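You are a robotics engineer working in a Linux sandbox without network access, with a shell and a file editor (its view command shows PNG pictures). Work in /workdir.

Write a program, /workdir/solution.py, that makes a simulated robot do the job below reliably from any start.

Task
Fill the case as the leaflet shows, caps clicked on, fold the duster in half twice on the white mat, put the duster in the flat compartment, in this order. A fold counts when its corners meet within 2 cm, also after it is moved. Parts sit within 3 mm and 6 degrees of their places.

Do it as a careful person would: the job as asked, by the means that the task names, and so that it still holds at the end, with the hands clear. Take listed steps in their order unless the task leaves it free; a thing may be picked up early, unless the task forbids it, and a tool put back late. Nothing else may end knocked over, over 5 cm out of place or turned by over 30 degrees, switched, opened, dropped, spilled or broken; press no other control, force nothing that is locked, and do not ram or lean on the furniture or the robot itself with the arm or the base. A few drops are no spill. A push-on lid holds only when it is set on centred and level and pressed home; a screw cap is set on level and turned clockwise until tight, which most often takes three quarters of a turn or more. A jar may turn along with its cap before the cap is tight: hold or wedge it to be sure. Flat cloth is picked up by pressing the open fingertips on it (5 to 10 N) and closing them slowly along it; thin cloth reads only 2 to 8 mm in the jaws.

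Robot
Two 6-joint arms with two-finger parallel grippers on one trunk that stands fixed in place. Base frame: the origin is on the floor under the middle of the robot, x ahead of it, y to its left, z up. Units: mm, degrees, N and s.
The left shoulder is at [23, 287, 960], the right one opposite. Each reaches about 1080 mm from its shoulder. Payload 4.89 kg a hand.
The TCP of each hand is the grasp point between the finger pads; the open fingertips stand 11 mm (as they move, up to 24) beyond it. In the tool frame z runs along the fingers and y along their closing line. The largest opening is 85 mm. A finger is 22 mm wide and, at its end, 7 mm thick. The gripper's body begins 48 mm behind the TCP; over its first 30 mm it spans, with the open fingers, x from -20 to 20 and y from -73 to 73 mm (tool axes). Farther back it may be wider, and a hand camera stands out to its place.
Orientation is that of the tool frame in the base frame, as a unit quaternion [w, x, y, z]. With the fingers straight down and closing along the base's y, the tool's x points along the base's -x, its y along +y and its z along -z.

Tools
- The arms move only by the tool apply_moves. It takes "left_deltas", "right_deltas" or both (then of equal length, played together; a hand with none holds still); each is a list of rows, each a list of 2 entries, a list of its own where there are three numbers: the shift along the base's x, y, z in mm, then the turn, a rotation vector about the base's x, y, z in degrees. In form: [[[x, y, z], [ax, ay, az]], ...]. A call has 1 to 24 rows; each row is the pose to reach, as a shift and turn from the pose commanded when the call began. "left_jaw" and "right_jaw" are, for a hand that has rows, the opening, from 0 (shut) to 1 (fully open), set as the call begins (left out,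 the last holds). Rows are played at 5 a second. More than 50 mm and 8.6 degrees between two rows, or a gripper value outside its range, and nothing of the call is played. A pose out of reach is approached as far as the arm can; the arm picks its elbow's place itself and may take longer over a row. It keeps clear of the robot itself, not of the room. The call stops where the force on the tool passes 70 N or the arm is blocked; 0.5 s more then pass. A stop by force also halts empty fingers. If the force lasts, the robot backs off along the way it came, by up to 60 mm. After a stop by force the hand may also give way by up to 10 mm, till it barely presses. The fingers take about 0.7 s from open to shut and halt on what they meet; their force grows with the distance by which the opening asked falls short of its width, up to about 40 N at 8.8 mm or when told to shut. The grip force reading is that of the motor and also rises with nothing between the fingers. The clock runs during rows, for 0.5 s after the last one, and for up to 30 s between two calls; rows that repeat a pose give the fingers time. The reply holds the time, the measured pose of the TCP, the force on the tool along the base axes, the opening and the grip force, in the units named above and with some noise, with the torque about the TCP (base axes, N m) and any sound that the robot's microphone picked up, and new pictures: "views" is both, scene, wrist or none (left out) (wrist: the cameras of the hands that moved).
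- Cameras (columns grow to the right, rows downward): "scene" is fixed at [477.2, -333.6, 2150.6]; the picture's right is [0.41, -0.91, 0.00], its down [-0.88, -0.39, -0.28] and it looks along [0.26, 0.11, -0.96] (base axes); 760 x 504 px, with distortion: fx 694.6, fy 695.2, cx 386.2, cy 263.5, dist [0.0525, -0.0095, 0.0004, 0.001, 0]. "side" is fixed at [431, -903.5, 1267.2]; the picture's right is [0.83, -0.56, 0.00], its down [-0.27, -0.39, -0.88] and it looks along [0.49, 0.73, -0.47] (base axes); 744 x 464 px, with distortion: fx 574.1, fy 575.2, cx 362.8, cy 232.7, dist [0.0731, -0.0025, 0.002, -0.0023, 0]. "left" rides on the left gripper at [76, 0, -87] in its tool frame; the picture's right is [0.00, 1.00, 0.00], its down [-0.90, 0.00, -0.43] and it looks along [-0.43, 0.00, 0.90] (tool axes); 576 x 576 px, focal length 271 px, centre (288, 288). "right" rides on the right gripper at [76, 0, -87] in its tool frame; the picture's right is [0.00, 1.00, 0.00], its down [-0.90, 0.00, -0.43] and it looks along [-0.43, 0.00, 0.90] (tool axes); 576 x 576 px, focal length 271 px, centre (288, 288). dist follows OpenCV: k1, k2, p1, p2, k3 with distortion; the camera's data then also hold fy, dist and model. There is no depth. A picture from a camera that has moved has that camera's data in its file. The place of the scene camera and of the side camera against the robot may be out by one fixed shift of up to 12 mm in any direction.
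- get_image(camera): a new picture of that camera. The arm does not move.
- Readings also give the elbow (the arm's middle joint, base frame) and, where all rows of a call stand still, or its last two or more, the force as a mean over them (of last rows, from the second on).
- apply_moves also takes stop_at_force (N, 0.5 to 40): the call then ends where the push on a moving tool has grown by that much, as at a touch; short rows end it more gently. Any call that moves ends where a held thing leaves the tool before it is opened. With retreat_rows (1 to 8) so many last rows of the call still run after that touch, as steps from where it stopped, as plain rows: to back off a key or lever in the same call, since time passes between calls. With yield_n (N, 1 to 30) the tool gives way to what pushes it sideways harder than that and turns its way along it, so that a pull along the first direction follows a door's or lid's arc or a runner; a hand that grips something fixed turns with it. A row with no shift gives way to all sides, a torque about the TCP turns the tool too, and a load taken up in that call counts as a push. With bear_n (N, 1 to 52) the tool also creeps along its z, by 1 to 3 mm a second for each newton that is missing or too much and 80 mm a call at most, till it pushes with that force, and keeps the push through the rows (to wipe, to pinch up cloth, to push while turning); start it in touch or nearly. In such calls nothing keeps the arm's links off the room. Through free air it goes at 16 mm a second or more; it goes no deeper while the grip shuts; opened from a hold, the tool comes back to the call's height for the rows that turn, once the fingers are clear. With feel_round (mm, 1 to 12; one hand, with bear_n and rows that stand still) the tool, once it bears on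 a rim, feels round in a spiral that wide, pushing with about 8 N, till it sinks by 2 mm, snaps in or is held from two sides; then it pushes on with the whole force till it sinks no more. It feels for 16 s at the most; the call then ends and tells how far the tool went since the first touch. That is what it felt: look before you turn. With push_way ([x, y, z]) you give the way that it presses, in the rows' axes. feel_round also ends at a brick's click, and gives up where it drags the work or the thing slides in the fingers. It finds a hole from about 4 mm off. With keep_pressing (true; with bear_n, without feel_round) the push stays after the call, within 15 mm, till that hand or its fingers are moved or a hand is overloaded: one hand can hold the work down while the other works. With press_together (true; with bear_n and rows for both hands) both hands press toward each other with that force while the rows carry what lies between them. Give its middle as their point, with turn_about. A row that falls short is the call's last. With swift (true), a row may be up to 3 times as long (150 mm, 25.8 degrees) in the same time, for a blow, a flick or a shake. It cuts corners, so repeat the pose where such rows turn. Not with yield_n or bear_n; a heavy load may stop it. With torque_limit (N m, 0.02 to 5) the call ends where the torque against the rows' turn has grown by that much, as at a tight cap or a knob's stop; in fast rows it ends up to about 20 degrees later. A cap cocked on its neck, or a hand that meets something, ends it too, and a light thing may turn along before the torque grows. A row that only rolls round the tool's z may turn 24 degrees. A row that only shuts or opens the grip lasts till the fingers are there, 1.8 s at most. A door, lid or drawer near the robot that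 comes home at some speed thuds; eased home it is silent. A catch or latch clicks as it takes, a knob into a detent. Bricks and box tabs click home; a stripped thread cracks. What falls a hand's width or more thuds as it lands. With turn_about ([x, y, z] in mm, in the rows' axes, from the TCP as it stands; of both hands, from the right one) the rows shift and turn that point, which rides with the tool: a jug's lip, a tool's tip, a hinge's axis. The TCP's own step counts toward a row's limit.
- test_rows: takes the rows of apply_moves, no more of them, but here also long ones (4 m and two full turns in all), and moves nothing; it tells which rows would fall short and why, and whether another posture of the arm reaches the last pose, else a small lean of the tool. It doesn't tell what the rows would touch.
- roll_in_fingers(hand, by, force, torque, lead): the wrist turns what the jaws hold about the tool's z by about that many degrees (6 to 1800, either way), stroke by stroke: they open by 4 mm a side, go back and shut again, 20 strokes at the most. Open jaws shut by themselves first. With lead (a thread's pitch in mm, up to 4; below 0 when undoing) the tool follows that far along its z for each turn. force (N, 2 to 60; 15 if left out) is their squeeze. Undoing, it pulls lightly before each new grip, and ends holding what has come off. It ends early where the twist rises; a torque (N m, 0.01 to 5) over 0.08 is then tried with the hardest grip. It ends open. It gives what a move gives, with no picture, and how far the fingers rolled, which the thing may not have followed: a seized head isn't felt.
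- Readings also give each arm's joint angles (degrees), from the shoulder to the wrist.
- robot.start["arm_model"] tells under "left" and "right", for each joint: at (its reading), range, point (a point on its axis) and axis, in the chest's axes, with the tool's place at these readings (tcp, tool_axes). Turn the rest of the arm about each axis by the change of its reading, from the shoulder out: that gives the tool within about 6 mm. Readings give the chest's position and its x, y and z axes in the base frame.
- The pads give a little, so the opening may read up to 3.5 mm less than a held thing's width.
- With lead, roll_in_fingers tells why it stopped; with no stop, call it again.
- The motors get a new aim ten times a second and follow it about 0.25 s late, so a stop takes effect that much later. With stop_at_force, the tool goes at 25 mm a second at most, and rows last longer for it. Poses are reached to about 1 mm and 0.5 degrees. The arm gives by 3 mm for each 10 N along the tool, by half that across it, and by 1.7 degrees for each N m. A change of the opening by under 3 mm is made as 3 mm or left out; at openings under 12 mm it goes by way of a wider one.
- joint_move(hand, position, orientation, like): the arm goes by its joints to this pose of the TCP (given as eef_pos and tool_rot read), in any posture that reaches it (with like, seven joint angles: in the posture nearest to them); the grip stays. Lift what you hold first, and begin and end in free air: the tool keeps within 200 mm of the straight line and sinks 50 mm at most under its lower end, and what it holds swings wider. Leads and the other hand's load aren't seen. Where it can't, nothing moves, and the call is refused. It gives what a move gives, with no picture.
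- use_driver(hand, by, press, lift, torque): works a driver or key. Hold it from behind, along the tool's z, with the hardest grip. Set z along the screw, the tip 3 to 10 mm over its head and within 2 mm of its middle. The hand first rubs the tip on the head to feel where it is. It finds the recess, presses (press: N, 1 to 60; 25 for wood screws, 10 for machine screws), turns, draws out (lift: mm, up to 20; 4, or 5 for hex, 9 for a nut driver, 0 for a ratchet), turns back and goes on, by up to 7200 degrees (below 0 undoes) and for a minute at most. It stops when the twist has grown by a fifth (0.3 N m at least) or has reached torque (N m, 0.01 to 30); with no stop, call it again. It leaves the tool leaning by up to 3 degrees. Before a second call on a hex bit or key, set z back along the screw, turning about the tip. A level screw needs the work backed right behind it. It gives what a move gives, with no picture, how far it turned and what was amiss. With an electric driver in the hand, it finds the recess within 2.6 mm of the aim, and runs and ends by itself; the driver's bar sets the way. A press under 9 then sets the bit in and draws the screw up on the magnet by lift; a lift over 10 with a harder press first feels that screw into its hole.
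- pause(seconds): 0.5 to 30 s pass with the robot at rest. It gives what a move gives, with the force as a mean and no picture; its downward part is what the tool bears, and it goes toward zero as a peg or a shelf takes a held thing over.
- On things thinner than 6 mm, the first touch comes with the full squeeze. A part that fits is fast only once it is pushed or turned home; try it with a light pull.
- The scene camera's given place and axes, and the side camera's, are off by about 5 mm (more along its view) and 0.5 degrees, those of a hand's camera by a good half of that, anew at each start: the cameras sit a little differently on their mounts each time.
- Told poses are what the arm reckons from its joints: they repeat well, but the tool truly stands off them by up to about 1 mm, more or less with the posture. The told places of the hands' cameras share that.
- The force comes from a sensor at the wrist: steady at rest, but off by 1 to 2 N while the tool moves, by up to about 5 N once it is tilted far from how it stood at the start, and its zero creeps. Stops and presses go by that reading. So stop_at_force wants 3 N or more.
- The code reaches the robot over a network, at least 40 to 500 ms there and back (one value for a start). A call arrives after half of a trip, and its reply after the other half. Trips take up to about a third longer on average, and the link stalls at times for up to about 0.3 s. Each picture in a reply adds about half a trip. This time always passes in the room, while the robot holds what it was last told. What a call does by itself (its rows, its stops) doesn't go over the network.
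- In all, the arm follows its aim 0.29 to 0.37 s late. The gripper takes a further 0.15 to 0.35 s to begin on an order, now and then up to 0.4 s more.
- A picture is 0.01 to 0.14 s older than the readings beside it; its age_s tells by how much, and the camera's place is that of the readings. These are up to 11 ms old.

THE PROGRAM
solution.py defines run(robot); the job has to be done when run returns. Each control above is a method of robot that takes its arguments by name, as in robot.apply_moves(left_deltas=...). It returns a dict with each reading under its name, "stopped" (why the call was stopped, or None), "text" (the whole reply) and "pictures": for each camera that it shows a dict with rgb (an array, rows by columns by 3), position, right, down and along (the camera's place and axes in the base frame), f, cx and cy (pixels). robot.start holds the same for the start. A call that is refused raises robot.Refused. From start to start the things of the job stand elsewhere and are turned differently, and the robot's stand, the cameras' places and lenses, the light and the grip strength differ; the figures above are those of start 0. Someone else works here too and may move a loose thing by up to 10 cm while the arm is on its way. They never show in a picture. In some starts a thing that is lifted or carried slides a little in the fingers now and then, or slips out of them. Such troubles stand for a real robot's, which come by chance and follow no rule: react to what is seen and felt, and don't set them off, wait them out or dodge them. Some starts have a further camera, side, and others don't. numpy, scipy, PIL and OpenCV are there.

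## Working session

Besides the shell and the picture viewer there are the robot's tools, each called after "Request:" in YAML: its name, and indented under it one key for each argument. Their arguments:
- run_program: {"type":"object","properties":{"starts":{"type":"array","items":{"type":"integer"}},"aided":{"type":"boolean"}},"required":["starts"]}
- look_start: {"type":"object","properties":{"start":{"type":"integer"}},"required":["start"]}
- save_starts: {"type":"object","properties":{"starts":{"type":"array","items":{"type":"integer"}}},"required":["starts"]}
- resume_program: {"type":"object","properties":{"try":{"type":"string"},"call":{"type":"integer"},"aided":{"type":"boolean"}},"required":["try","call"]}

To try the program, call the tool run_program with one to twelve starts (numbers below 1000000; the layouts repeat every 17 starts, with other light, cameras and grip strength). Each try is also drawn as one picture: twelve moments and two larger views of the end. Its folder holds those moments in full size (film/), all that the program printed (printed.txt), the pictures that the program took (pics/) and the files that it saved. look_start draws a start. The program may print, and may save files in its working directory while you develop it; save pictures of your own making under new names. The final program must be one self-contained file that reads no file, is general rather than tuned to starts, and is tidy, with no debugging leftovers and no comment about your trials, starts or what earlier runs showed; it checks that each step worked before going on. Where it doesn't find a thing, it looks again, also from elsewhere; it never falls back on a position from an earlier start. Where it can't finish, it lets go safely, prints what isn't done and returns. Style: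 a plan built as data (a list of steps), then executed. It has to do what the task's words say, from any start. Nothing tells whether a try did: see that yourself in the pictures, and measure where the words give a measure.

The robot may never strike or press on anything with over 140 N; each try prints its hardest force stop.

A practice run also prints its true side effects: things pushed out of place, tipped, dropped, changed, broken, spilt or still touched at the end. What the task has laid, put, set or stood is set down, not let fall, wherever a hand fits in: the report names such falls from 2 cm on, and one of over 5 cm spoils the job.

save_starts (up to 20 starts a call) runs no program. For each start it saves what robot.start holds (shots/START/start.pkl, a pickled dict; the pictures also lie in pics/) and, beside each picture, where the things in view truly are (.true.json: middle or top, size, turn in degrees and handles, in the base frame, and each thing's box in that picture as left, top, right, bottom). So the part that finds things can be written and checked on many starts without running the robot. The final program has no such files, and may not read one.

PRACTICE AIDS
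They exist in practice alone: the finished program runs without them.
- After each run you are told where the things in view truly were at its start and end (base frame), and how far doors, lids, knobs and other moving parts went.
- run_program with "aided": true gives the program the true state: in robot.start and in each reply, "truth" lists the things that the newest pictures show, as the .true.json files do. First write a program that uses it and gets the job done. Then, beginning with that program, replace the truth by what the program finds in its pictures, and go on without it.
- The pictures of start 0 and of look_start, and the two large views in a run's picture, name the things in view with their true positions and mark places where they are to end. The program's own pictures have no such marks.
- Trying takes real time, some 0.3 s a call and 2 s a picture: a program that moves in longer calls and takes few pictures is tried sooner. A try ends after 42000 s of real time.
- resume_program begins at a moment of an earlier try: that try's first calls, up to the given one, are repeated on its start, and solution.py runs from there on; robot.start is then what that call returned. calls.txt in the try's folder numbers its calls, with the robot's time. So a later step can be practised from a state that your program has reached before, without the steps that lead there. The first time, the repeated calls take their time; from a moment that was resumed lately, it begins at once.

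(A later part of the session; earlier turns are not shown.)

```bash
cd /workdir; cat build.sh; wc -l src/*.py; cat src/g_duster.py
```

```text
#!/bin/bash
# ./build.sh            -> clean program ; ./build.sh exp/x.py -> with dev hooks (+ experiment overriding run)
cd /workdir
if [ -z "$1" ]; then cat src/*.py > solution.py; else cat src/*.py exp/dev.py "$@" > solution.py; fi
python3 -c "exec(compile(open('solution.py').read(),'solution.py','exec'))" && wc -l solution.py; date
  135 src/a_base.py
  225 src/b_rig.py
   94 src/c_set.py
  200 src/d_vision.py
  423 src/e_bench.py
  176 src/f_outline.py
  556 src/g_duster.py
   59 src/z_plan.py
 1868 total


# ---------------------------------------------------------------- handling the duster

FLOOR = TABLE + 2  # top of the mat
SIDES = {LEFT: 1, RIGHT: -1}
OTHER = {LEFT: RIGHT, RIGHT: LEFT}
PLY = 0.65  # thickness of one layer under a fingertip
BOTH_PLIES = 1.8  # least opening that the jaws read with two layers in them
LINE = 70.0  # best bearing from the right hand to the left when they lift the duster by its middle line
LEDGE = CASE[1] / 2 - 5  # inner face of the case's wall that is next to the mat, in the case's axes
READY = {hand: (vec(640, 400 * side, 1100), tool(-20 * side, 10))  # far enough out to turn level beside the body
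         for hand, side in SIDES.items()}
SLANT = 55.0  # of the hand that reaches under the duster's end
OVERHANG = 16.0  # of that end over the wall


def tilt(way, angle):
    """The turn that swings the fingertips of an upright hand towards a direction."""
    return Rotation.from_rotvec(at(heading(bearing(way) - 90), 0) * angle, degrees=True)


@dataclass
class Grip:
    """How a hand stands on the cloth."""
    spot: np.ndarray  # between the open fingers
    inward: np.ndarray  # along the closing line, towards the bulk of the cloth
    upright: Rotation
    cost: float = 0.0
    rise: float = 0.0  # by how much the inner finger stands above the outer one

    def stance(self, gap, height=0.0, ahead=0.0):
        """The tool pose that has the fingertips at a height above the mat and `ahead` inwards of the spot."""
        rotation = tilt(self.inward, np.degrees(np.arctan(self.rise / (max(gap, 14) + 7)))) * self.upright
        width = rotation.apply(vec(1, 0, 0))
        lowest = width * (-11 * np.clip(width[2] / 0.15, -1, 1))
        tips = at(self.spot + self.inward * ahead, FLOOR + height) - lowest
        return tips - rotation.apply(UP) * fingertips(gap), rotation


class Duster:
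    """Spreads, folds and moves the duster. Creases stay in it, so its corners are never pinched."""

    def __init__(self, rig, bench):
        self.rig, self.bench = rig, bench
        self.mat = None
        self.outline = None  # as last seen with the hands clear
        self.holding = set()
        self.pitches = {}  # at which each hand took the corner that it holds
        self.rounds = 0  # how often the duster has been hung up and laid out
        self.blanks = 0  # how often in a row the hand has come up empty from it

    # ---- looking

    def sight_mat(self, middle, distance, yaw):
        self.rig.travel({LEFT: self.rig.viewpoint(LEFT, at(middle, FLOOR), distance, yaw)}, LEVEL + 30, dwell=1)
        view = self.rig.view(LEFT)
        return view, mat_edges(view, middle)

    def locate_mat(self):
        """Find the mat, and by its edges how the left hand's camera sits."""
        rig = self.rig
        rig.travel({RIGHT: PARKED[RIGHT]}, LEVEL + 30)
        beside = self.bench.case.middle + (0, 300)
        guesses = [find_mat(rig.view("scene"), *WORKSPACE, 6), beside, beside + (0, 150), beside - (120, 0)]
        for guess in (guess for guess in guesses if guess is not None):
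            middle = find_mat(self.sight_mat(guess, 480, 0)[0], guess, 380, 3)
            if middle is None:
                continue
            sightings = [self.sight_mat(middle, *pose) for pose in ((400, -65), (330, 65), (390, 0))]
            if all(len(edges) > 15 for _, edges in sightings):
                mount, pose, misfit = fit_mount(sightings, mat_errors, [*middle, 0])
                if misfit < 2.5:
                    rig.mounts[LEFT], self.mat = mount, pose[:2]
                    return
        raise Trouble("the mat was not found")

    def view(self, target, distance):
        """A picture from above a place, with both hands empty and out of the way."""
        goals = {LEFT: self.rig.viewpoint(LEFT, at(target, FLOOR), distance, 0), RIGHT: PARKED[RIGHT]}
        self.rig.travel(goals, LEVEL, jaw=JAW_MAX, dwell=1)
        return self.rig.view(LEFT)

    def look(self, target, distance, height=1):
        """Take the duster's outline from above a place, for edges that lie `height` above the mat."""
        self.outline = Outline(Plan(self.view(target, distance), target, 340, FLOOR + height))
        return self.outline

    def find(self):
        """Take the duster's outline wherever it lies."""
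        mat, compartment = self.mat, self.bench.case.place(COMPARTMENT)
        for place in (mat + (-15, 0), compartment, mat + (0, 220), mat + (150, 0)):
            with contextlib.suppress(Trouble):
                return self.outline if self.look(place, 400).whole else self.look(self.outline.middle, 460)
        raise Trouble("the duster was not found")

    def follow_case(self, view=None):
        """Measure the case anew, in a picture at hand if that shows its dots."""
        middle = self.bench.case.place(DOTS["yellow"])
        dots = view and find_dots(view, middle, 60)
        for distance in (270, 420):
            if len(dots or ()) < 3:
                view = self.view(middle - (40, 0), distance)
                dots = find_dots(view, middle, 200)
        if not dots:
            raise Trouble("the case is no longer in sight")
        self.bench.case = case_from(view, dots)
        return self.bench.case

    # ---- holding

    def tips(self, hand):
        return self.rig.position(hand) + self.rig.rotation(hand).apply(UP) * TIP

    def yaw(self, hand):
        return bearing(self.rig.rotation(hand).apply(vec(0, 1, 0))) - 90

    def holds(self, hands):
        return all(self.rig.gap(hand) > 0.45 for hand in hands)

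    def plan_grip(self, hand, spot, inward, yaw, swings=(0,)):
        """The easiest way to close a hand along `inward` at a spot, turned to the side of `yaw`; or None."""
        arm, options = self.rig.arms[hand], []
        side = 90 * np.sign(wrap(yaw - bearing(inward)))
        for swing, lean in itertools.product(swings, range(-36, 37, 4)):
            grip = Grip(spot, heading(bearing(inward) + swing), tool(bearing(inward) + swing + side, lean))
            pose = grip.stance(50)
            if arm.slack(*pose) > 12 and abs(arm.twist(*pose)) < 166:
                room = self.bench.clearance(*pose, 56, self.mat + (190, 0))
                grip.cost = abs(swing) + abs(lean) + 10 * max(10 - room, 0)
                options += [grip] * (room > 2)
        return min(options, key=lambda grip: grip.cost, default=None)

    def bear(self, grips, gap, ahead=0.0, force=10, **options):
        """Set the jaws and slide the hands, while they press on the cloth; returns why they stopped early."""
        paths = {}
        for hand, grip in grips.items():
            position, rotation = grip.stance(gap, ahead=ahead)
            shortening = max(fingertips(self.rig.gap(hand)) - fingertips(gap), 0)
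            paths[hand] = [(at(position, self.rig.position(hand)[2] - shortening), rotation)]
        return self.rig.move(paths, jaw=gap, bear_n=force, push_way=DOWN, **options)

    def load(self, hand, inward):
        """The moment about the fingertips that tips the hand along a direction, and the force that it bears."""
        force = self.rig.force(hand)
        moment = 1000 * np.array(self.rig.reading[hand + "_torque"]) - np.cross(
            self.tips(hand) - self.rig.position(hand), force)
        return vec(moment @ at(heading(bearing(inward) + 90), 0), force[2])

    def set_down(self, grips, opening):
        """Press the open fingertips on the cloth, and tip each hand until both its fingers bear alike."""
        if self.rig.travel({hand: grip.stance(opening, 40) for hand, grip in grips.items()}, LEVEL - 30, jaw=opening):
            return False
        self.rig.move({hand: [grip.stance(opening, grip.rise + 5)] for hand, grip in grips.items()}, step=22, dwell=2)
        idle = {hand: self.load(hand, grip.inward) for hand, grip in grips.items()}
        for _ in range(5):
            self.bear(grips, opening, dwell=2)
            loads = {hand: self.load(hand, grip.inward) - idle[hand] for hand, grip in grips.items()}
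            outer = {hand: np.clip(moment / max(force, 1) / (opening / 2 + 3.5), -1, 1)
                     for hand, (moment, force) in loads.items()}
            for hand, grip in grips.items():
                grip.rise -= 0.6 * outer[hand]
            if max(map(abs, outer.values())) < 0.6:
                break
        self.holding.update(grips)
        return True

    def pinch(self, grips, opening, inwards=0.0):
        """Pinch up a pleat of the top layer with each hand; returns whether all hold one.

        With `inwards` at 1 only the outer finger travels, at 0 both do.
        """
        if not self.set_down(grips, opening):
            return False
        for share, force, dwell in ((0.75, 10, 1), (0.5, 10, 1), (0.27, 10, 1), (0.11, 8, 2), (0, 6, 3)):
            self.bear(grips, share * opening, inwards * (1 - share) * opening / 2, force, dwell=dwell)
        return self.holds(grips)

    def carry(self, paths, held=None, **options):
        """Move the fingertips along paths of (point, rotation); returns whether the cloth stayed in."""
        poses = {hand: [] for hand in paths}
        for hand, path in paths.items():
            for point, rotation in path:
                rotation = self.rig.arms[hand].eased(point - rotation.apply(UP) * TIP, rotation, 30)
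                poses[hand].append((point - rotation.apply(UP) * TIP, rotation))
        self.rig.move(poses, **options)
        return self.holds(held or paths)

    def let_go(self, hands=HANDS, opening=24):
        hands = [hand for hand in hands if hand in self.holding]
        if hands:
            self.rig.stay(hands, jaw=opening, dwell=2)
            self.rig.shift(hands, UP * 60, step=30)
            self.holding.difference_update(hands)

    def point_down(self, hands):
        goals = {hand: READY[hand] for hand in hands if self.rig.rotation(hand).apply(UP)[2] > -0.5}
        if goals:
            self.rig.travel(goals, LEVEL)

    def put_down(self):
        """Let go, after laying out on the mat whatever still hangs from a hand."""
        for hand in sorted(self.holding, key=lambda hand: (self.holds([hand]), -self.tips(hand)[2])):
            if self.holding == {hand} and self.holds([hand]) and self.tips(hand)[2] > FLOOR + 60:
                radial, other = self.rig.arms[hand].radial(self.mat), OTHER[hand]
                self.point_down([other])
                self.rig.travel({other: PARKED[other]}, LEVEL + 100)
                self.carry({hand: [(at(self.mat - heading(radial) * 30 + heading(radial + 90) * aside, FLOOR + height),
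                                    tool(radial)) for aside, height in ((-110, 400), (-110, 320), (130, 30))]})
            self.let_go([hand], 50)
        self.point_down(HANDS)

    # ---- spreading

    def hanger(self):
        """Where both hands can hold the duster up, as nearly above the mat as they reach."""
        place, base = np.clip(self.mat - (70, 0), (640, 130), (760, 165)), self.rig.arms[RIGHT].base[:2]
        while norm(place - base) > 875:
            place = place + heading(-125) * 5
        return at(place, FLOOR + min(780 + 885 - norm(place - base), 820))

    def ahead(self):
        return np.mean([arm.radial(self.hanger()) for arm in self.rig.arms.values()])

    def aloft(self, hand, yaw, pitch):
        """A hand that points at the hanger, by `yaw` from its own side and by `pitch` from below."""
        return tool(self.ahead() - SIDES[hand] * yaw, 90 + pitch)

    def wheeled(self, hand, phase):
        """How a hand stands once it has gone up its side of the wheel by `phase`.

        A corner is never turned quite downwards: the duster then droops like a tent, and does not twist.
        """
        if hand not in self.pitches:
            return self.aloft(hand, 22, np.interp(phase, (0, 180), (36, -10)))
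        roll = Rotation.from_rotvec(at(heading(self.ahead()), 0) * SIDES[hand] * min(phase, 130), degrees=True)
        return roll * self.aloft(hand, np.interp(phase, (0, 90), (15, 0)), self.pitches[hand])

    def pluck(self, outline):
        """Take the duster well inside its outline with the left hand, and hang it up.

        Where there is a choice it is taken near the robot, so that it is next hung by its other diagonal.
        """
        rig, arm, depth = self.rig, self.rig.arms[LEFT], 60 + 15 * self.blanks
        places = sorted(outline.middle + np.mgrid[-120:121:6, -120:121:6].reshape(2, -1).T,
                        key=lambda spot: -min(outline.depth(spot), depth - (spot - outline.middle) @ (0.02, 0.01)))
        across = heading(bearing(fit_line(outline.points)[1]) + 90 + 60 * self.blanks)
        grips = (self.plan_grip(LEFT, spot, across, arm.radial(spot), (0, 30, -30, 90)) for spot in places[:200:5])
        grip = next(filter(None, grips), None)
        if grip is None:
            raise Trouble("the duster lies where no hand fits in")
        self.holding.add(LEFT)
        self.pitches.clear()
        for height in (25, 16, 7) * (outline.cover < 0.3):
            rig.travel({LEFT: grip.stance(0, 80)}, LEVEL - 30, jaw=56)
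            rig.go(LEFT, *grip.stance(0, height), step=20, dwell=1)
            rig.stay([LEFT], jaw=0, dwell=2)
            if rig.gap(LEFT) > 1.1:
                break
        else:
            self.pinch({LEFT: grip}, 56)
        lifted = self.holds([LEFT]) and self.carry({LEFT: [(at(grip.spot, FLOOR + 330), grip.upright)]})
        self.blanks = 0 if lifted else self.blanks + 1
        top = self.hanger() - UP * 60, self.wheeled(LEFT, 180)
        return lifted and self.carry({LEFT: [top], RIGHT: [READY[RIGHT]]}, held=[LEFT])

    def inspect(self, hand):
        """Look from three sides at what hangs from the other hand, once it has come to rest; None if nothing does."""
        rig, top = self.rig, self.tips(OTHER[hand])
        for below in (min(310, top[2] - FLOOR - 450), 190):
            views = []
            for sight in (64, 27, -10):
                rotation = self.aloft(hand, 18 + sight / 3, 0)
                eye = top - at(heading(self.ahead() - SIDES[hand] * sight) * 260, below)
                rig.go(hand, eye - rotation.apply(CAMERA), rotation, jaw=JAW_MAX, dwell=1)
                if not views:
                    rig.call("pause", seconds=5)
                views.append(rig.view(hand))
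            dangle = Dangle(views, top)
            if dangle.end is not None:
                return dangle
        return None

    def catch(self, hand, dangle, tented, depth):
        """Take the hanging duster's lowest corner by its faces, from below; a tent's corner is not turned over."""
        rig, arm = self.rig, self.rig.arms[hand]
        nominal = bearing(dangle.offset) - 90 * SIDES[hand]
        wanted = SIDES[hand] * (self.ahead() - nominal - wrap(dangle.bearing - nominal, 180))
        period, hold = 360 if tented else 180, dangle.inside(depth)

        def cost(angles):
            rotation = self.aloft(hand, *angles)
            poses = [(hold - at(rotation.apply(UP) * back, 15), rotation) for back in (12, 150)]
            strain = sum(max(20 - arm.slack(*pose), 0) + max(arm.skew(*pose) - 55, 0) + max(arm.bend(*pose) - 268, 0)
                         for pose in poses)
            return abs(wrap(angles[0] - wanted, period)) - 1.5 * angles[1] + 5 * strain

        yaw, self.pitches[hand] = min(itertools.product(range(-20, 71, 5), range(16, 37, 4)), key=cost)
        rotation = self.aloft(hand, yaw, self.pitches[hand])
        along = rotation.apply(UP)
        position = hold - along * 12
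        rig.move({hand: [(position - at(unit(along[:2]) * back, below), rotation)
                         for back, below in ((125, 20), (65, 25))]}, jaw=70)
        rig.go(hand, position, rotation, step=24, dwell=1)
        for opening, dwell in ((25, 1), (0, 3)):
            rig.stay([hand], jaw=opening, dwell=dwell)
        self.holding.add(hand)
        return self.holds([hand])

    def wheel(self, lower, last, span):
        """Turn the hands round each other, with the duster between them; at 90 degrees they are level."""
        paths = {hand: [] for hand in HANDS}
        for hand, angle in itertools.product(HANDS, range(30, last + 1, 15)):
            phase = angle if hand == lower else 180 - angle
            down, aside = heading(phase) * span / 2
            paths[hand].append((self.hanger() + at(heading(self.ahead() + 90 * SIDES[hand]) * aside, -down - span / 2),
                                self.wheeled(hand, phase)))
        return self.carry(paths)

    def hang_by_diagonal(self):
        """Pass the duster from hand to hand by its lowest end, until it droops evenly from two opposite corners."""
        hand, misses, diagonals, others = RIGHT, 0, 0, 0
        while misses < 3 and others < 5:
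            dangle = self.inspect(hand)
            if not (dangle and self.holds([OTHER[hand]])):
                break
            droop = dangle.offset[:2] @ heading(self.ahead() + 90 * SIDES[hand])
            tented = OTHER[hand] in self.pitches and (droop > 20 or diagonals > 2)
            misses = 0 if self.catch(hand, dangle, tented, BITE + 20 * misses) else misses + 1
            if not misses:
                span = norm(self.tips(LEFT) - self.tips(RIGHT))
                diagonal = span > 1.11 * SIDE and self.rig.gap(hand) < 3.5
                if tented and diagonal:
                    return self.wheel(hand, 90, span)
                if not self.wheel(hand, 165, span - 14):
                    break
                hand, diagonals, others = OTHER[hand], diagonals + diagonal, others + (not diagonal)
            self.rig.stay([hand], jaw=60, dwell=2)
            self.rig.shift([hand], at(self.rig.rotation(hand).apply(UP) * -130, -10))
            self.holding.discard(hand)
        return False

    def tipped(self, hand, point):
        """How far a hand at a point can swing its fingertips towards the robot, and how it then stands."""
        for pitch, lean in itertools.product(range(33, -21, -3), range(10, 36, 5)):
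            rotation = turn("y", pitch) * tool(-90 * SIDES[hand], lean)
            pose = point + (6, 0, 0) - rotation.apply(UP) * TIP, rotation
            if self.rig.arms[hand].slack(*pose) > 14 and self.bench.clearance(*pose, 30, self.mat + (190, 0)) > 8:
                break
        return pitch, rotation

    def lay_triangle(self):
        """Lay the duster down from its diagonal, with both free corners towards the robot.

        The right corner is laid as much nearer as its hand needs in order to tip it.
        """
        span, room = norm(self.tips(LEFT) - self.tips(RIGHT)), ramp(self.mat[0], 480, 760)
        for nearer in (0, 15, 30, 45):
            if self.tipped(RIGHT, at(self.mat + (-nearer, 32 - span / 2), FLOOR + 18))[0] >= 27:
                break
        skews = {LEFT: nearer / 5, RIGHT: -nearer}

        def follow(stations, **options):
            return self.carry({hand: [(at(self.mat + (ahead + skewed * skews[hand], 32 + side * span / 2),
                                          FLOOR + height), turn("y", -pitch * room) * tool(-90 * side, lean))
                                      for ahead, skewed, height, pitch, lean in stations]
                               for hand, side in SIDES.items()}, **options)

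        back = max(-200, 280 - self.mat[0])
        return (follow([(back, 0, 330, 45, 24), (back, 0, 205, 30, 24)], dwell=3)
                and follow([(back + 20, 0, 175, 25, 24), (-20, 1, 26, 0, 10), (0, 1, 18, 0, 10)], step=30))

    def drop_corners(self):
        """Tip the held corners outwards and let go; one that stays on edge keeps the fold from rolling."""
        self.carry({hand: [(self.tips(hand), self.tipped(hand, self.tips(hand))[1])] for hand in HANDS}, dwell=1)
        self.rig.shift(HANDS, vec(6, 0, 1), jaw=30, dwell=2)
        self.carry({hand: [(self.tips(hand) + (14, 0, 60), self.rig.rotation(hand))] for hand in HANDS}, step=30)
        self.holding.clear()

    def stroke(self, start, end, gap=20):
        """Draw the top layer along with the left hand's fingertips."""
        rig, arm = self.rig, self.rig.arms[LEFT]
        for lean in sorted(range(-36, 37, 4), key=abs):
            first, last = (Grip(spot, heading(arm.radial(start) + 90), tool(arm.radial(start), lean))
                           for spot in (start, end))
            if min(arm.slack(*first.stance(gap)), arm.slack(*last.stance(gap))) > 12:
                break
        rig.travel({LEFT: first.stance(gap, 30)}, LEVEL - 30, jaw=gap)
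        rig.go(LEFT, *first.stance(gap, 4), step=20, dwell=2)
        force = 3 + float(np.clip(rig.force(LEFT)[2], 0, 2))
        self.bear({LEFT: first}, gap, force=force, dwell=3)
        for _ in range(3):
            if not self.bear({LEFT: last}, gap, force=force, step=12, dwell=1):
                break
        rig.shift([LEFT], UP * 70, step=25)

    def unroll(self):
        """Push the flap that lies on top outwards, so that its fold rolls away, until it falls open."""
        least = 0.42
        for margin in (32, 35, 40, None):
            outline = self.look(self.mat + (-5, 30), 430)
            corner, fold = outline.ear()
            depth, way = norm(corner - fold), unit(corner - fold)
            if not margin or depth < EAR or outline.cover < least or not outline.whole:
                break
            inside, short = (depth - 85, 40) if depth > 150 else (depth - margin, 28)
            self.stroke(fold - way * inside, fold + way * (inside - 2 * short))
            least = max(outline.cover + 0.02, 0.66)

    def lies_flat(self):
        return self.outline.flat(11 + min(self.rounds, 7)) and norm(self.outline.middle - self.mat - (10, 30)) < 70

    def spread(self):
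        """Work the duster flat on the mat."""
        self.put_down()
        self.find()
        if self.lies_flat():
            return
        self.rounds += 1
        if not (self.pluck(self.outline) and self.hang_by_diagonal() and self.lay_triangle()):
            raise Trouble("it could not be hung up by two corners")
        self.drop_corners()
        self.unroll()
        if not self.lies_flat():
            raise Trouble("it does not lie flat")

    # ---- folding

    def lay_halves(self, end, line, span, raised):
        """Lay the halves that hang from both hands down towards the robot, the right hand staying `raised`."""
        def follow(stations, **options):
            return self.carry({hand: [(at(end + heading(line - 90) * ahead + heading(line) * (side * span / 2 + left),
                                          FLOOR + height + raised * (side < 0)), tool(line + 90 + 90 * side))
                                      for ahead, left, height in stations] for hand, side in SIDES.items()}, **options)

        lift = {hand: [(at(self.tips(hand), FLOOR + 165), tool(self.yaw(hand)))] for hand in HANDS}
        slew = 0.27 * raised  # the halves hang square to the line between the hands
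        return (self.carry(lift, step=30) and follow([(143, slew, 165)], step=30)
                and follow([(150, slew, 134)], step=20, dwell=3)
                and follow([(116, slew, 108), (24, 0, 12), (0, 0, 6)], step=22))

    def halve(self):
        """Lift the duster by its middle line, so that the halves hang together, and lay them on the mat.

        They are then shifted until one end stands out over the case's wall, where a finger gets under it.
        """
        case = self.follow_case()
        a, b, c, d = min((np.roll(self.outline.square(), k, 0) for k in range(4)),
                         key=lambda q: abs(wrap(bearing(q[2] + q[3] - q[0] - q[1]) - LINE)))
        spine, inward = (c + d - a - b) / 2, unit(b + c - a - d)
        span = norm(spine) - 40
        grips = {hand: self.plan_grip(hand, (a + b + c + d) / 4 + unit(spine) * side * span / 2, inward,
                                      bearing(-side * spine)) for hand, side in SIDES.items()}
        end = case.place((-133, LEDGE - OVERHANG + norm(spine) / 2))
        if not (all(grips.values()) and self.pinch(grips, 44)
                and self.lay_halves(vec(max(end[0], self.mat[0] - 140), self.mat[1] - 25), 90, span - 2, 0)
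                and self.lay_halves(end, case.yaw + 90, span - 3, WALL - FLOOR)):
            raise Trouble("the duster slipped from the fingers")
        self.let_go()
        self.check_halves()

    def check_halves(self):
        if self.look(self.bench.case.place((-85, LEDGE + 70)), 300, 4).misfit(SIDE - 2, SIDE / 2 - 3) > 13:
            raise Trouble("the halves do not lie on each other")

    def take_end(self):
        """Slip a finger under the end that stands out over the case's wall, and shut the other on it.

        Returns the hand's lean.
        """
        rig, view = self.rig, self.outline.plan.view
        a, b = self.outline.corners()[:2]
        case, rim = self.follow_case(view), view.on_plane(view.project(at(b + (a - b) * 0.45, FLOOR + 4)), WALL)
        (along, across), slant, low = case.local(rim), tilt(heading(case.yaw + 90), SLANT), BED + 6.5
        if not (3 < LEDGE - across < 45 and abs(along - COMPARTMENT[0]) < 50):
            raise Trouble("the duster's end does not lie on the wall")

        def pose(before, z, gap=44):
            rotation = slant * tool(case.yaw, lean)
            edge = at(case.place((along, LEDGE - before)), z) + slant.apply(UP) * 11 * np.sin(np.radians(lean))
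            return edge + rotation.apply(vec(0, gap / 2, -fingertips(gap))), rotation

        outside = LEDGE - across + 10
        for lean in range(0, 40, 2):
            if rig.arms[LEFT].slack(*pose(outside, low + 30)) > 12:
                break
        rig.travel({LEFT: pose(outside, low + 30)}, LEVEL - 30, jaw=44)
        rig.move({LEFT: [pose(outside, low + 8), pose(outside, low)]}, step=12, dwell=1)
        rig.go(LEFT, *pose(12, low), step=7, dwell=1)
        rig.go(LEFT, *pose(3.5, WALL + 1.5, 0), jaw=0, dwell=3)
        self.holding.add(LEFT)
        return lean

    def quarter(self):
        """Take the end that lies on the wall by its faces, and fold it over onto the other end."""
        rig, lean = self.rig, self.take_end()
        if rig.gap(LEFT) < BOTH_PLIES:
            self.let_go(opening=30)
            self.check_halves()
            lean = self.take_end()
        if rig.gap(LEFT) < BOTH_PLIES:
            raise Trouble("not both layers of its end came into the jaws")
        c, d = self.outline.corners()[2:]
        first = self.bench.case.yaw + 90
        swing = wrap(bearing(c - d) + 90 - first)
        way = heading(first + swing)
        start, end = self.tips(LEFT)[:2], c + (d - c) * 0.45
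        arc = ((0.08, 58, 30), (0.25, 84, 8), (0.48, 96, -12), (0.72, 80, -32), (0.91, 44, -45), (1, 11, -45))
        path = [(at(start + (end - start) * f, FLOOR + z),
                 tilt(heading(first + swing * f), angle) * tool(first + swing * f - 90, lean * max(1 - 1.4 * f, 0)))
                for f, z, angle in arc]
        if not self.carry({LEFT: path}, step=28, dwell=1):
            raise Trouble("the duster's end slipped from the fingers")
        rig.shift([LEFT], rig.rotation(LEFT).apply(vec(0, -10, 0)), jaw=20, dwell=2)
        rig.shift([LEFT], at(way * 36, 8), step=12)
        self.let_go()
        self.check_quarters((c + d) / 2 - way * 60, 4, 10.5)

    def check_quarters(self, place, height, tolerance):
        outline = self.look(place, 240, height)
        if outline.shortfall() > 12 or outline.misfit(SIDE / 2, SIDE / 2) > tolerance or outline.rumpled():
            raise Trouble("the quarters do not lie on each other")

    def take_fold(self, depth):
        """Pin the folded duster `depth` inside its second fold, and sweep that fold up with the other finger."""
        a, b = self.outline.corners()[:2]
        inward, opening = heading(bearing(b - a) + 90), 44
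        grip = self.plan_grip(LEFT, (a + b) / 2 + inward * (depth - opening / 2), inward, bearing(inward) - 90)
        if not grip:
            raise Trouble("the duster lies where no hand fits in")
        grip.rise = 4 * PLY
        if not self.set_down({LEFT: grip}, opening):
            return False
        grip.rise -= 0.3
        for gap in (36, 28, 20, 12, 5, 0):
            self.bear({LEFT: grip}, gap, (opening - gap) / 2, dwell=1 if gap else 3)
        self.carry({LEFT: [(at(self.tips(LEFT)[:2] - inward * 6, FLOOR + 12), grip.upright)]}, step=6, dwell=3)
        return self.rig.gap(LEFT) > 2.2

    def stow(self):
        """Draw the folded duster by its second fold into the compartment."""
        case = self.follow_case()
        for depth in (23, 27, 31):
            if self.take_fold(depth):
                break
            self.let_go(opening=14)
            self.check_quarters(self.outline.middle, 4, 12)
        else:
            raise Trouble("the folded duster could not be taken up")
        self.carry({LEFT: [(at(case.place(COMPARTMENT + (-7, aside)), z), tool(case.yaw))
                           for aside, z in ((150, FLOOR + 45), (0, FLOOR + 45), (-50, BED + 10))]}, step=20)
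        self.let_go(opening=14)
        self.check_quarters(case.place(COMPARTMENT), 7, 12)
        beyond = np.abs(self.follow_case(self.outline.plan.view).local(self.outline.points) - COMPARTMENT) - HOLLOW / 2
        if beyond.max() > 2:
            raise Trouble("the duster does not lie inside the compartment")
```

```bash
cd /workdir; cat src/z_plan.py; cat exp/x_bound.py; cat exp/x_cloth.py; ls exp tmp
```

```text
# ---------------------------------------------------------------- the job

@dataclass
class Step:
    """One step of the job. Its action checks its own work, and raises Trouble where that is amiss."""
    label: str
    worker: str
    action: str
    arguments: tuple = ()
    back_to: str = ""  # the step from which to go on after such trouble, if not this one


SPREAD = "spread the duster"
PLAN = [
    Step("find the case", "bench", "locate_case"),
    Step("find the parts", "bench", "survey"),
    Step("put the tube in", "bench", "seat", ("tube",)),
    Step("put the bottle in", "bench", "seat", ("bottle",)),
    Step("put the blower in", "bench", "seat", ("blower",)),
    Step("put the blue eyepiece in", "bench", "seat", ("blue eyepiece",)),
    Step("put the yellow eyepiece in", "bench", "seat", ("yellow eyepiece",)),
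    Step("put the red eyepiece in", "bench", "seat", ("red eyepiece",)),
    Step("cap the bottle", "bench", "cap", ("teal cap", "bottle")),
    Step("cap the tube", "bench", "cap", ("green cap", "tube")),
    Step("cap the blue eyepiece", "bench", "cap", ("white cap", "blue eyepiece")),
    Step("cap the yellow eyepiece", "bench", "cap", ("white cap", "yellow eyepiece")),
    Step("cap the red eyepiece", "bench", "cap", ("white cap", "red eyepiece")),
    Step("find the mat", "duster", "locate_mat"),
    Step(SPREAD, "duster", "spread"),
    Step("fold the duster in half", "duster", "halve", back_to=SPREAD),
    Step("fold it in half again", "duster", "quarter", back_to=SPREAD),
    Step("put it in the compartment", "duster", "stow", back_to=SPREAD),
]
RETRIES = 24
PATIENCE = 36000  # seconds after which nothing is tried anew


def run(robot):
    rig = Rig(robot)
    bench = Bench(rig)
    duster = Duster(rig, bench)
    workers, labels = {"bench": bench, "duster": duster}, [step.label for step in PLAN]
    index, retries, began = 0, RETRIES, time.monotonic()
    while index < len(PLAN):
        step = PLAN[index]
        try:
            getattr(workers[step.worker], step.action)(*step.arguments)
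            index += 1
        except (Trouble, ValueError, robot.Refused) as trouble:
            print(f"Could not {step.label}: {trouble}.")
            if not retries or time.monotonic() - began > PATIENCE:
                break
            index, retries = labels.index(step.back_to or step.label), retries - 1
    for finish in (bench.put_down, duster.put_down, lambda: rig.travel(PARKED, LEVEL + 100)):
        with contextlib.suppress(robot.Refused):
            finish()
    print("Not done: " + "; ".join(labels[index:]) if labels[index:] else "Done.")

# dev only: hard real-time bound for a practice try
class Cut(BaseException): pass
_call2=Rig.call
def _bounded(s,control,**a):
    if time.time()-T0>HARD: raise Cut()
    return _call2(s,control,**a)
Rig.call=_bounded
_run=run
def run(robot):
    try: _run(robot)
    except Cut: print('CUT by the practice time bound')

RETRIES=1
def _tops(s):
    s.tops={n:BED+KINDS[n].height+3 for n in HOLES}
Bench.pretend=_tops
PLAN=PLAN[:1]+[Step('pretend','bench','pretend')]+PLAN[13:]
exp:
clean_v1.py
dev.py
e1.py
e2.py
e3.py
e4.py
lib0.py
lib1.py
lib2.py
lib3.py
old2_f_outline.py
old2_g_duster.py
old3_f_outline.py
old3_g_duster.py
old4_g_duster.py
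old5_g_duster.py
old6_g_duster.py
old7_g_duster.py
old8_e_bench.py
old9_f_outline.py
old9_g_duster.py
old_f_outline.py
old_g_duster.py
queue
variant.txt
x.py
x_a.py
x_air.py
x_bad.py
x_bound.py
x_case1.py
x_case2.py
x_cloth.py
x_crease.py
x_ear.py
x_end.py
x_flip.py
x_fold.py
x_fold1.py
x_full.py
x_mid.py
x_move.py
x_moved.py
x_none.py
x_nudge.py
x_page.py
x_pinch.py
x_q.py
x_reach.py
x_rel.py
x_right.py
x_scoop.py
x_spread.py
x_tent.py
x_topple.py
x_v.py
x_w.py

tmp:
a.png
b.png
cams.py
crop.py
dang.py
edge.py
fake.py
fake_air.py
fake_air2.py
fake_cloth.py
flatchk.py
g_duster_old.py
geo.py
h.pkl
h0.png
h1.png
h2.png
h3.png
hang.py
heap.py
heapd.py
init.py
l_050_start14.txt
l_050_start3.txt
last.sh
lg.sh
lib.py
lie_false.py
lie_show.py
lie_test.py
looks.py
lying.py
m.png
m0.png
m1.png
m12.png
m39.png
m45.png
m6.png
mont.py
montage.py
mounts.pkl
newd.py
ol.py
ov.py
pleat.py
purp.py
q.pkl
q.py
q2.py
q3.py
rd.txt
reach.py
reach2.py
ridge.py
right_dry.py
rounds.py
show.py
slant.py
st.py
sum.py
t1.py
t10.py
t11.py
t2.py
t20.py
t21.py
t22.py
t23.py
t24.py
t3.py
t4.py
t5.py
t6.py
t7.py
t8.py
t9.py
terr.py
terr2.py
tip.py
tip2.py
tips.py
v.py
wedge.py
zc.py
zm.py
zm2.py
zoom.py
```

```bash
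cd /workdir; cat src/f_outline.py; cat tmp/ov.py; ls -d tries/* runs/* 2>/dev/null | tail -12; ls
```

```text
# ---------------------------------------------------------------- the duster's outline

SIDE = 270.0  # side of the duster
EAR = 70.0  # a corner that is turned over by less than this falls open when the duster is lifted
BITE = 19.0  # how far from its end the hanging duster is taken


def purple_mask(rgb, seen, least):
    """Where a picture is more purple than `least`, after white balance."""
    rgb = cv2.GaussianBlur(rgb.astype(np.float32), (0, 0), 0.8)
    grey = rgb.min(-1)
    white = np.median(rgb[seen & (grey >= np.percentile(grey[seen], 90))], axis=0)
    r, g, b = np.moveaxis(rgb * (200 / np.maximum(white, 1)), -1, 0)
    mask = ((r + b) / 2 - g > least * (g + 25)) & (r > 0.97 * g) & (b > (1 + least / 2) * g) & (r < 1.25 * b)
    return cv2.morphologyEx((mask & seen).astype(np.uint8), cv2.MORPH_CLOSE, np.ones((3, 3)))


def fit_line(points):
    """A point on the line through the points, and its direction from the first to the last."""
    middle = points.mean(0)
    along = np.linalg.svd(points - middle, full_matrices=False)[2][0]
    return middle, along * np.sign(along @ (points[-1] - points[0]))


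def meet(first, second):
    return first[0] + first[1] * cross2(second[0] - first[0], second[1]) / (cross2(first[1], second[1]) + 1e-9)


class Outline:
    """The duster's silhouette on the table, counter-clockwise in steps of 1 mm."""

    def __init__(self, plan):
        self.plan = plan
        contours, _ = cv2.findContours(purple_mask(plan.rgb, plan.seen, 0.16), cv2.RETR_EXTERNAL, cv2.CHAIN_APPROX_NONE)
        largest = max(contours, key=cv2.contourArea, default=None)
        if largest is None or cv2.contourArea(largest) * plan.scale ** 2 < 2500:
            raise Trouble("the duster is not in view")
        hidden = cv2.dilate((~plan.seen).astype(np.uint8), np.ones((7, 7)))
        self.whole = not hidden[largest[:, 0, 1], largest[:, 0, 0]].any()
        points = plan.place(largest[:, 0])
        if cross2(points, np.roll(points, -1, 0)).sum() < 0:
            points = points[::-1]
        points = np.mean([np.roll(points, k, 0) for k in (-2, -1, 0, 1, 2)], axis=0)
        loop = np.vstack([points, points[:1]])
        run = np.concatenate([[0], np.cumsum(np.linalg.norm(np.diff(loop, axis=0), axis=1))])
        self.points = np.column_stack([np.interp(np.arange(0, run[-1]), run, loop[:, k]) for k in (0, 1)])
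        moments = cv2.moments(self.points.astype(np.float32))
        self.cover = moments["m00"] / SIDE ** 2
        self.middle = vec(moments["m10"], moments["m01"]) / moments["m00"]

    def point(self, index):
        return self.points[index % len(self.points)]

    def depth(self, place):
        """How far inside the outline a place lies."""
        return cv2.pointPolygonTest(self.points.astype(np.float32), tuple(map(float, place)), True)

    def nearest(self, place):
        return int(np.linalg.norm(self.points - place, axis=1).argmin())

    def box(self):
        """The corners of the smallest enclosing oblong that is nearly square, counter-clockwise."""
        frames = [np.array([heading(angle), heading(angle + 90)]) for angle in np.arange(0, 90, 0.5)]
        frame = min(frames, key=lambda frame: np.sum(np.ptp(self.points @ frame.T, axis=0) ** 4))
        local = self.points @ frame.T
        return [np.where(far, local.max(0), local.min(0)) @ frame for far in ((0, 0), (1, 0), (1, 1), (0, 1))]

    def ear(self):
        """The corner of the enclosing square that is missing most, and the place on the fold that cuts it off."""
        corner = min(self.box(), key=self.depth)
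        return corner, self.point(self.nearest(corner) + np.arange(-12, 13)).mean(0)

    def corners(self):
        """The corners of the four-sided shape that fits the outline, counter-clockwise from the near right."""
        box = cv2.boxPoints(cv2.minAreaRect(self.points.astype(np.float32))).astype(float)
        box = np.array(sorted(box, key=lambda corner: bearing(corner - self.middle)))
        sides = []
        for first, last in zip(box, np.roll(box, -1, 0)):
            side = first, unit(last - first)
            between = np.abs((self.points - (first + last) / 2) @ side[1]) < 0.42 * norm(last - first)
            for band in (18, 9, 5):
                near = between & (np.abs(cross2(self.points - side[0], side[1])) < band)
                side = fit_line(self.points[near]) if near.sum() > 30 else side
            sides.append(side)
        return np.array([meet(sides[i - 1], sides[i]) for i in range(4)])

    def square(self):
        """The corners, with the far one, which may be turned up, where the other three put it."""
        corners = self.corners()
        far = corners[:, 0].argmax()
        corners[far] = corners[far - 1] + corners[far - 3] - corners[far - 2]
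        return corners

    def flat(self, tolerance):
        """Whether the duster lies spread out, but for an ear at its far corner."""
        return self.misfit(SIDE - 4, SIDE - 4, EAR) < tolerance

    def misfit(self, length, width, ear=0.0):
        """By how many millimetres the outline misses an oblong of this size, at its worst."""
        corners = self.square() if ear else self.corners()
        sides = np.linalg.norm(corners - np.roll(corners, 1, 0), axis=1)
        sizes = min(np.abs(sides - np.roll([length, width] * 2, k)).max() for k in (0, 1))
        gaps = [abs(self.depth(corner)) for corner in sorted(corners, key=lambda corner: -corner[0])]
        ear = min(ear, gaps[0])
        gaps[0] -= ear
        lacking = (length * width - ear ** 2 - self.cover * SIDE ** 2) / (length + width)
        return max(sizes, *gaps, lacking, 99 * (not self.whole))

    def rumpled(self):
        """Whether an edge or a sharp crease runs across the inner part."""
        shade = np.log1p(cv2.GaussianBlur(self.plan.rgb.mean(-1), (0, 0), 1.0))
        inside = cv2.fillPoly(np.zeros(shade.shape, np.uint8), [self.plan.cell(self.points).astype(np.int32)], 1)
        return (cv2.erode(inside, np.ones((57, 57))) * (np.hypot(*np.gradient(shade)) > 0.045)).sum() > 35

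    def step(self, corner, along, inward):
        """How far inside the side that runs `along` from a corner the top layer ends.

        Its edge shows as a sharp end to the shadow that it casts on the layer below.
        """
        grey, (run, depth) = self.plan.rgb.mean(-1), np.mgrid[10:100, 0:49]
        rises = []
        for slant in np.arange(-0.2, 0.21, 0.02):
            cells = self.plan.cell(corner + run[..., None] * along + (depth + slant * run)[..., None] * inward)
            shade = np.log1p(cv2.remap(grey, cells.astype(np.float32), None, cv2.INTER_LINEAR))
            rises.append(np.percentile(shade[:, 4:] - shade[:, :-4], 35, axis=0) * (depth[0, 4:] + slant * 100 > 4))
        rise = np.max(rises, axis=0)
        edges = [i + 2 for i in range(3, len(rise)) if rise[i] >= max(0.06, *rise[i - 3:i + 4])]
        return max(edges, default=0)

    def shortfall(self):
        """By how much the top layer ends short of the far left corner."""
        far_right, corner, near_left = self.corners()[1:]
        left, far = unit(near_left - corner), unit(far_right - corner)
        return np.hypot(self.step(corner, left, far), self.step(corner, far, left))


def silhouette(view):
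    """The duster in a picture, with the thin line that it makes where it is seen edge-on."""
    mask, grey = purple_mask(view.rgb, view.free > 0, 0.08), view.rgb.min(-1)
    thin = cv2.morphologyEx(grey, cv2.MORPH_BLACKHAT, np.ones((7, 7))) > 0.12 * grey + 8
    return mask | (thin & cv2.dilate(cv2.erode(mask, np.ones((3, 3))), np.ones((61, 61))) & view.free)


class Dangle:
    """The lowest end of the hanging duster, carved out of space by pictures from several sides."""

    def __init__(self, views, top):
        points = top + np.mgrid[-130:131:2.5, -130:131:2.5, -410:-90:2.5].reshape(3, -1).T
        masks = [cv2.dilate(silhouette(view), np.ones((7, 7))) for view in views]
        for view, mask in zip(views, masks):
            column, row = np.clip(view.project(points).round().astype(int), 0, len(mask) - 1).T
            points = points[mask[row, column] > 0]
        self.end = None
        if len(points) < 200:
            return
        end = points[points[:, 2] < np.sort(points[:, 2])[3] + 4].mean(0)
        shell = points[np.abs(np.linalg.norm(points - end, axis=1) - 28) < 6]
        if not len(shell):
            return
        self.end, self.inward, self.offset = end, unit(shell.mean(0) - end), end - top
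        hold = self.inside(BITE)
        sights = np.array([bearing(hold - view.position) for view in views])
        widths = []
        for view, mask, sight in zip(views, masks, sights):
            line = hold + np.arange(-40, 41)[:, None] * at(heading(sight + 90), 0)
            inside = view.sample(view.project(line), mask) > 0
            widths.append(inside[40:].cumprod().sum() + inside[39::-1].cumprod().sum() - 8)
        bearings = np.arange(-90, 90, 5)
        shares = np.abs(np.sin(np.radians(bearings[:, None] - sights)))
        sizes = np.clip(shares @ widths / (shares ** 2).sum(1), 25, 60)
        self.bearing = bearings[((shares * sizes[:, None] - widths) ** 2).sum(1).argmin()]  # of the end's face

    def inside(self, depth):
        return self.end + self.inward * depth
import sys,json,glob,os,re,pickle
exec(open('/workdir/solution.py').read())
def load(f,m):
    j=json.load(open(f[:-4]+'.json')); j['rgb']=cv2.imread(f)[:,:,::-1].copy(); return View(j,m,True)
R={'068_start35':405,'068_start36':792,'068_start39':648,'068_start41':401,'068_start43':452,'064_start34':638,'064_start37':296,'064_start42':278,'064_start46':273,'072_start45':60,'061_start26':18}
for r,n in R.items():
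    fs=sorted(glob.glob('runs/%s/pics/*_left.png'%r),key=lambda f:int(os.path.basename(f).split('_')[0])); ns=[int(os.path.basename(f).split('_')[0]) for f in fs]
    m=np.zeros(6)
    try:
        L=[l for l in open('runs/%s/log.txt'%r) if 'fit_mount' in l][-1]; m=np.array(eval(re.search(r'array\((\[.*?\])\)',L)[1]))
    except Exception: pass
    if r.startswith('072'): m=np.array([3.37,-0.6,5.26,0.04,-0.21,-0.08])
    i=min(range(len(ns)),key=lambda i:abs(ns[i]-n)); vq=load(fs[i],m); c0=vq.on_plane(vec(288,260),FLOOR)[:2]
    oq=Outline(Plan(vq,c0,340,FLOOR+4)); strip=case=None
    for j in range(i-1,max(i-4,-1),-1):
        v=load(fs[j],m); c=v.on_plane(vec(288,260),FLOOR)[:2]
        if case is None:
            d=find_dots(v,c0+(110,-290),120)
            if d and len(d)==3: case=case_from(v,d)
        try: o=Outline(Plan(v,c,340,FLOOR+4))
        except Trouble: continue
        if o.whole and 0.42<o.cover<0.6: strip=o; break
    if strip is None or case is None: print(r,'none',strip,case); continue
    a,b,c,d=strip.corners(); v=strip.plan.view
    hang=[LEDGE-case.local(v.on_plane(v.project(at(b+(a-b)*f,FLOOR+4)),WALL))[1] for f in (0,0.45,1)]
    way=heading(bearing(c-d)+90); Q=oq.corners(); rel=oq.points-c; al=rel@unit(d-c); out=rel@way
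    prof=[out[(al>lo)&(al<hi)].max() for lo,hi in((8,30),(50,80),(105,128))]
    print(r,ns[i],'hang far/mid/near',np.round(hang),'len %.0f %.0f'%(norm(b-c),norm(a-d)),'over far/mid/near',np.round(prof),'Qc-c',np.round([(Q[2]-c)@way,(Q[2]-c)@unit(d-c)]),'far edge',round(al[(out>-60)&(out<-15)].min()))
runs/068_start35
runs/068_start36
runs/068_start39
runs/068_start41
runs/068_start43
runs/068_start45
runs/069_start36
runs/069_start39
runs/069_start45
runs/070_start45
runs/071_start45
runs/072_start45
build.sh
exp
old
pics
runs
shots
solution.py
src
start0
tmp
```

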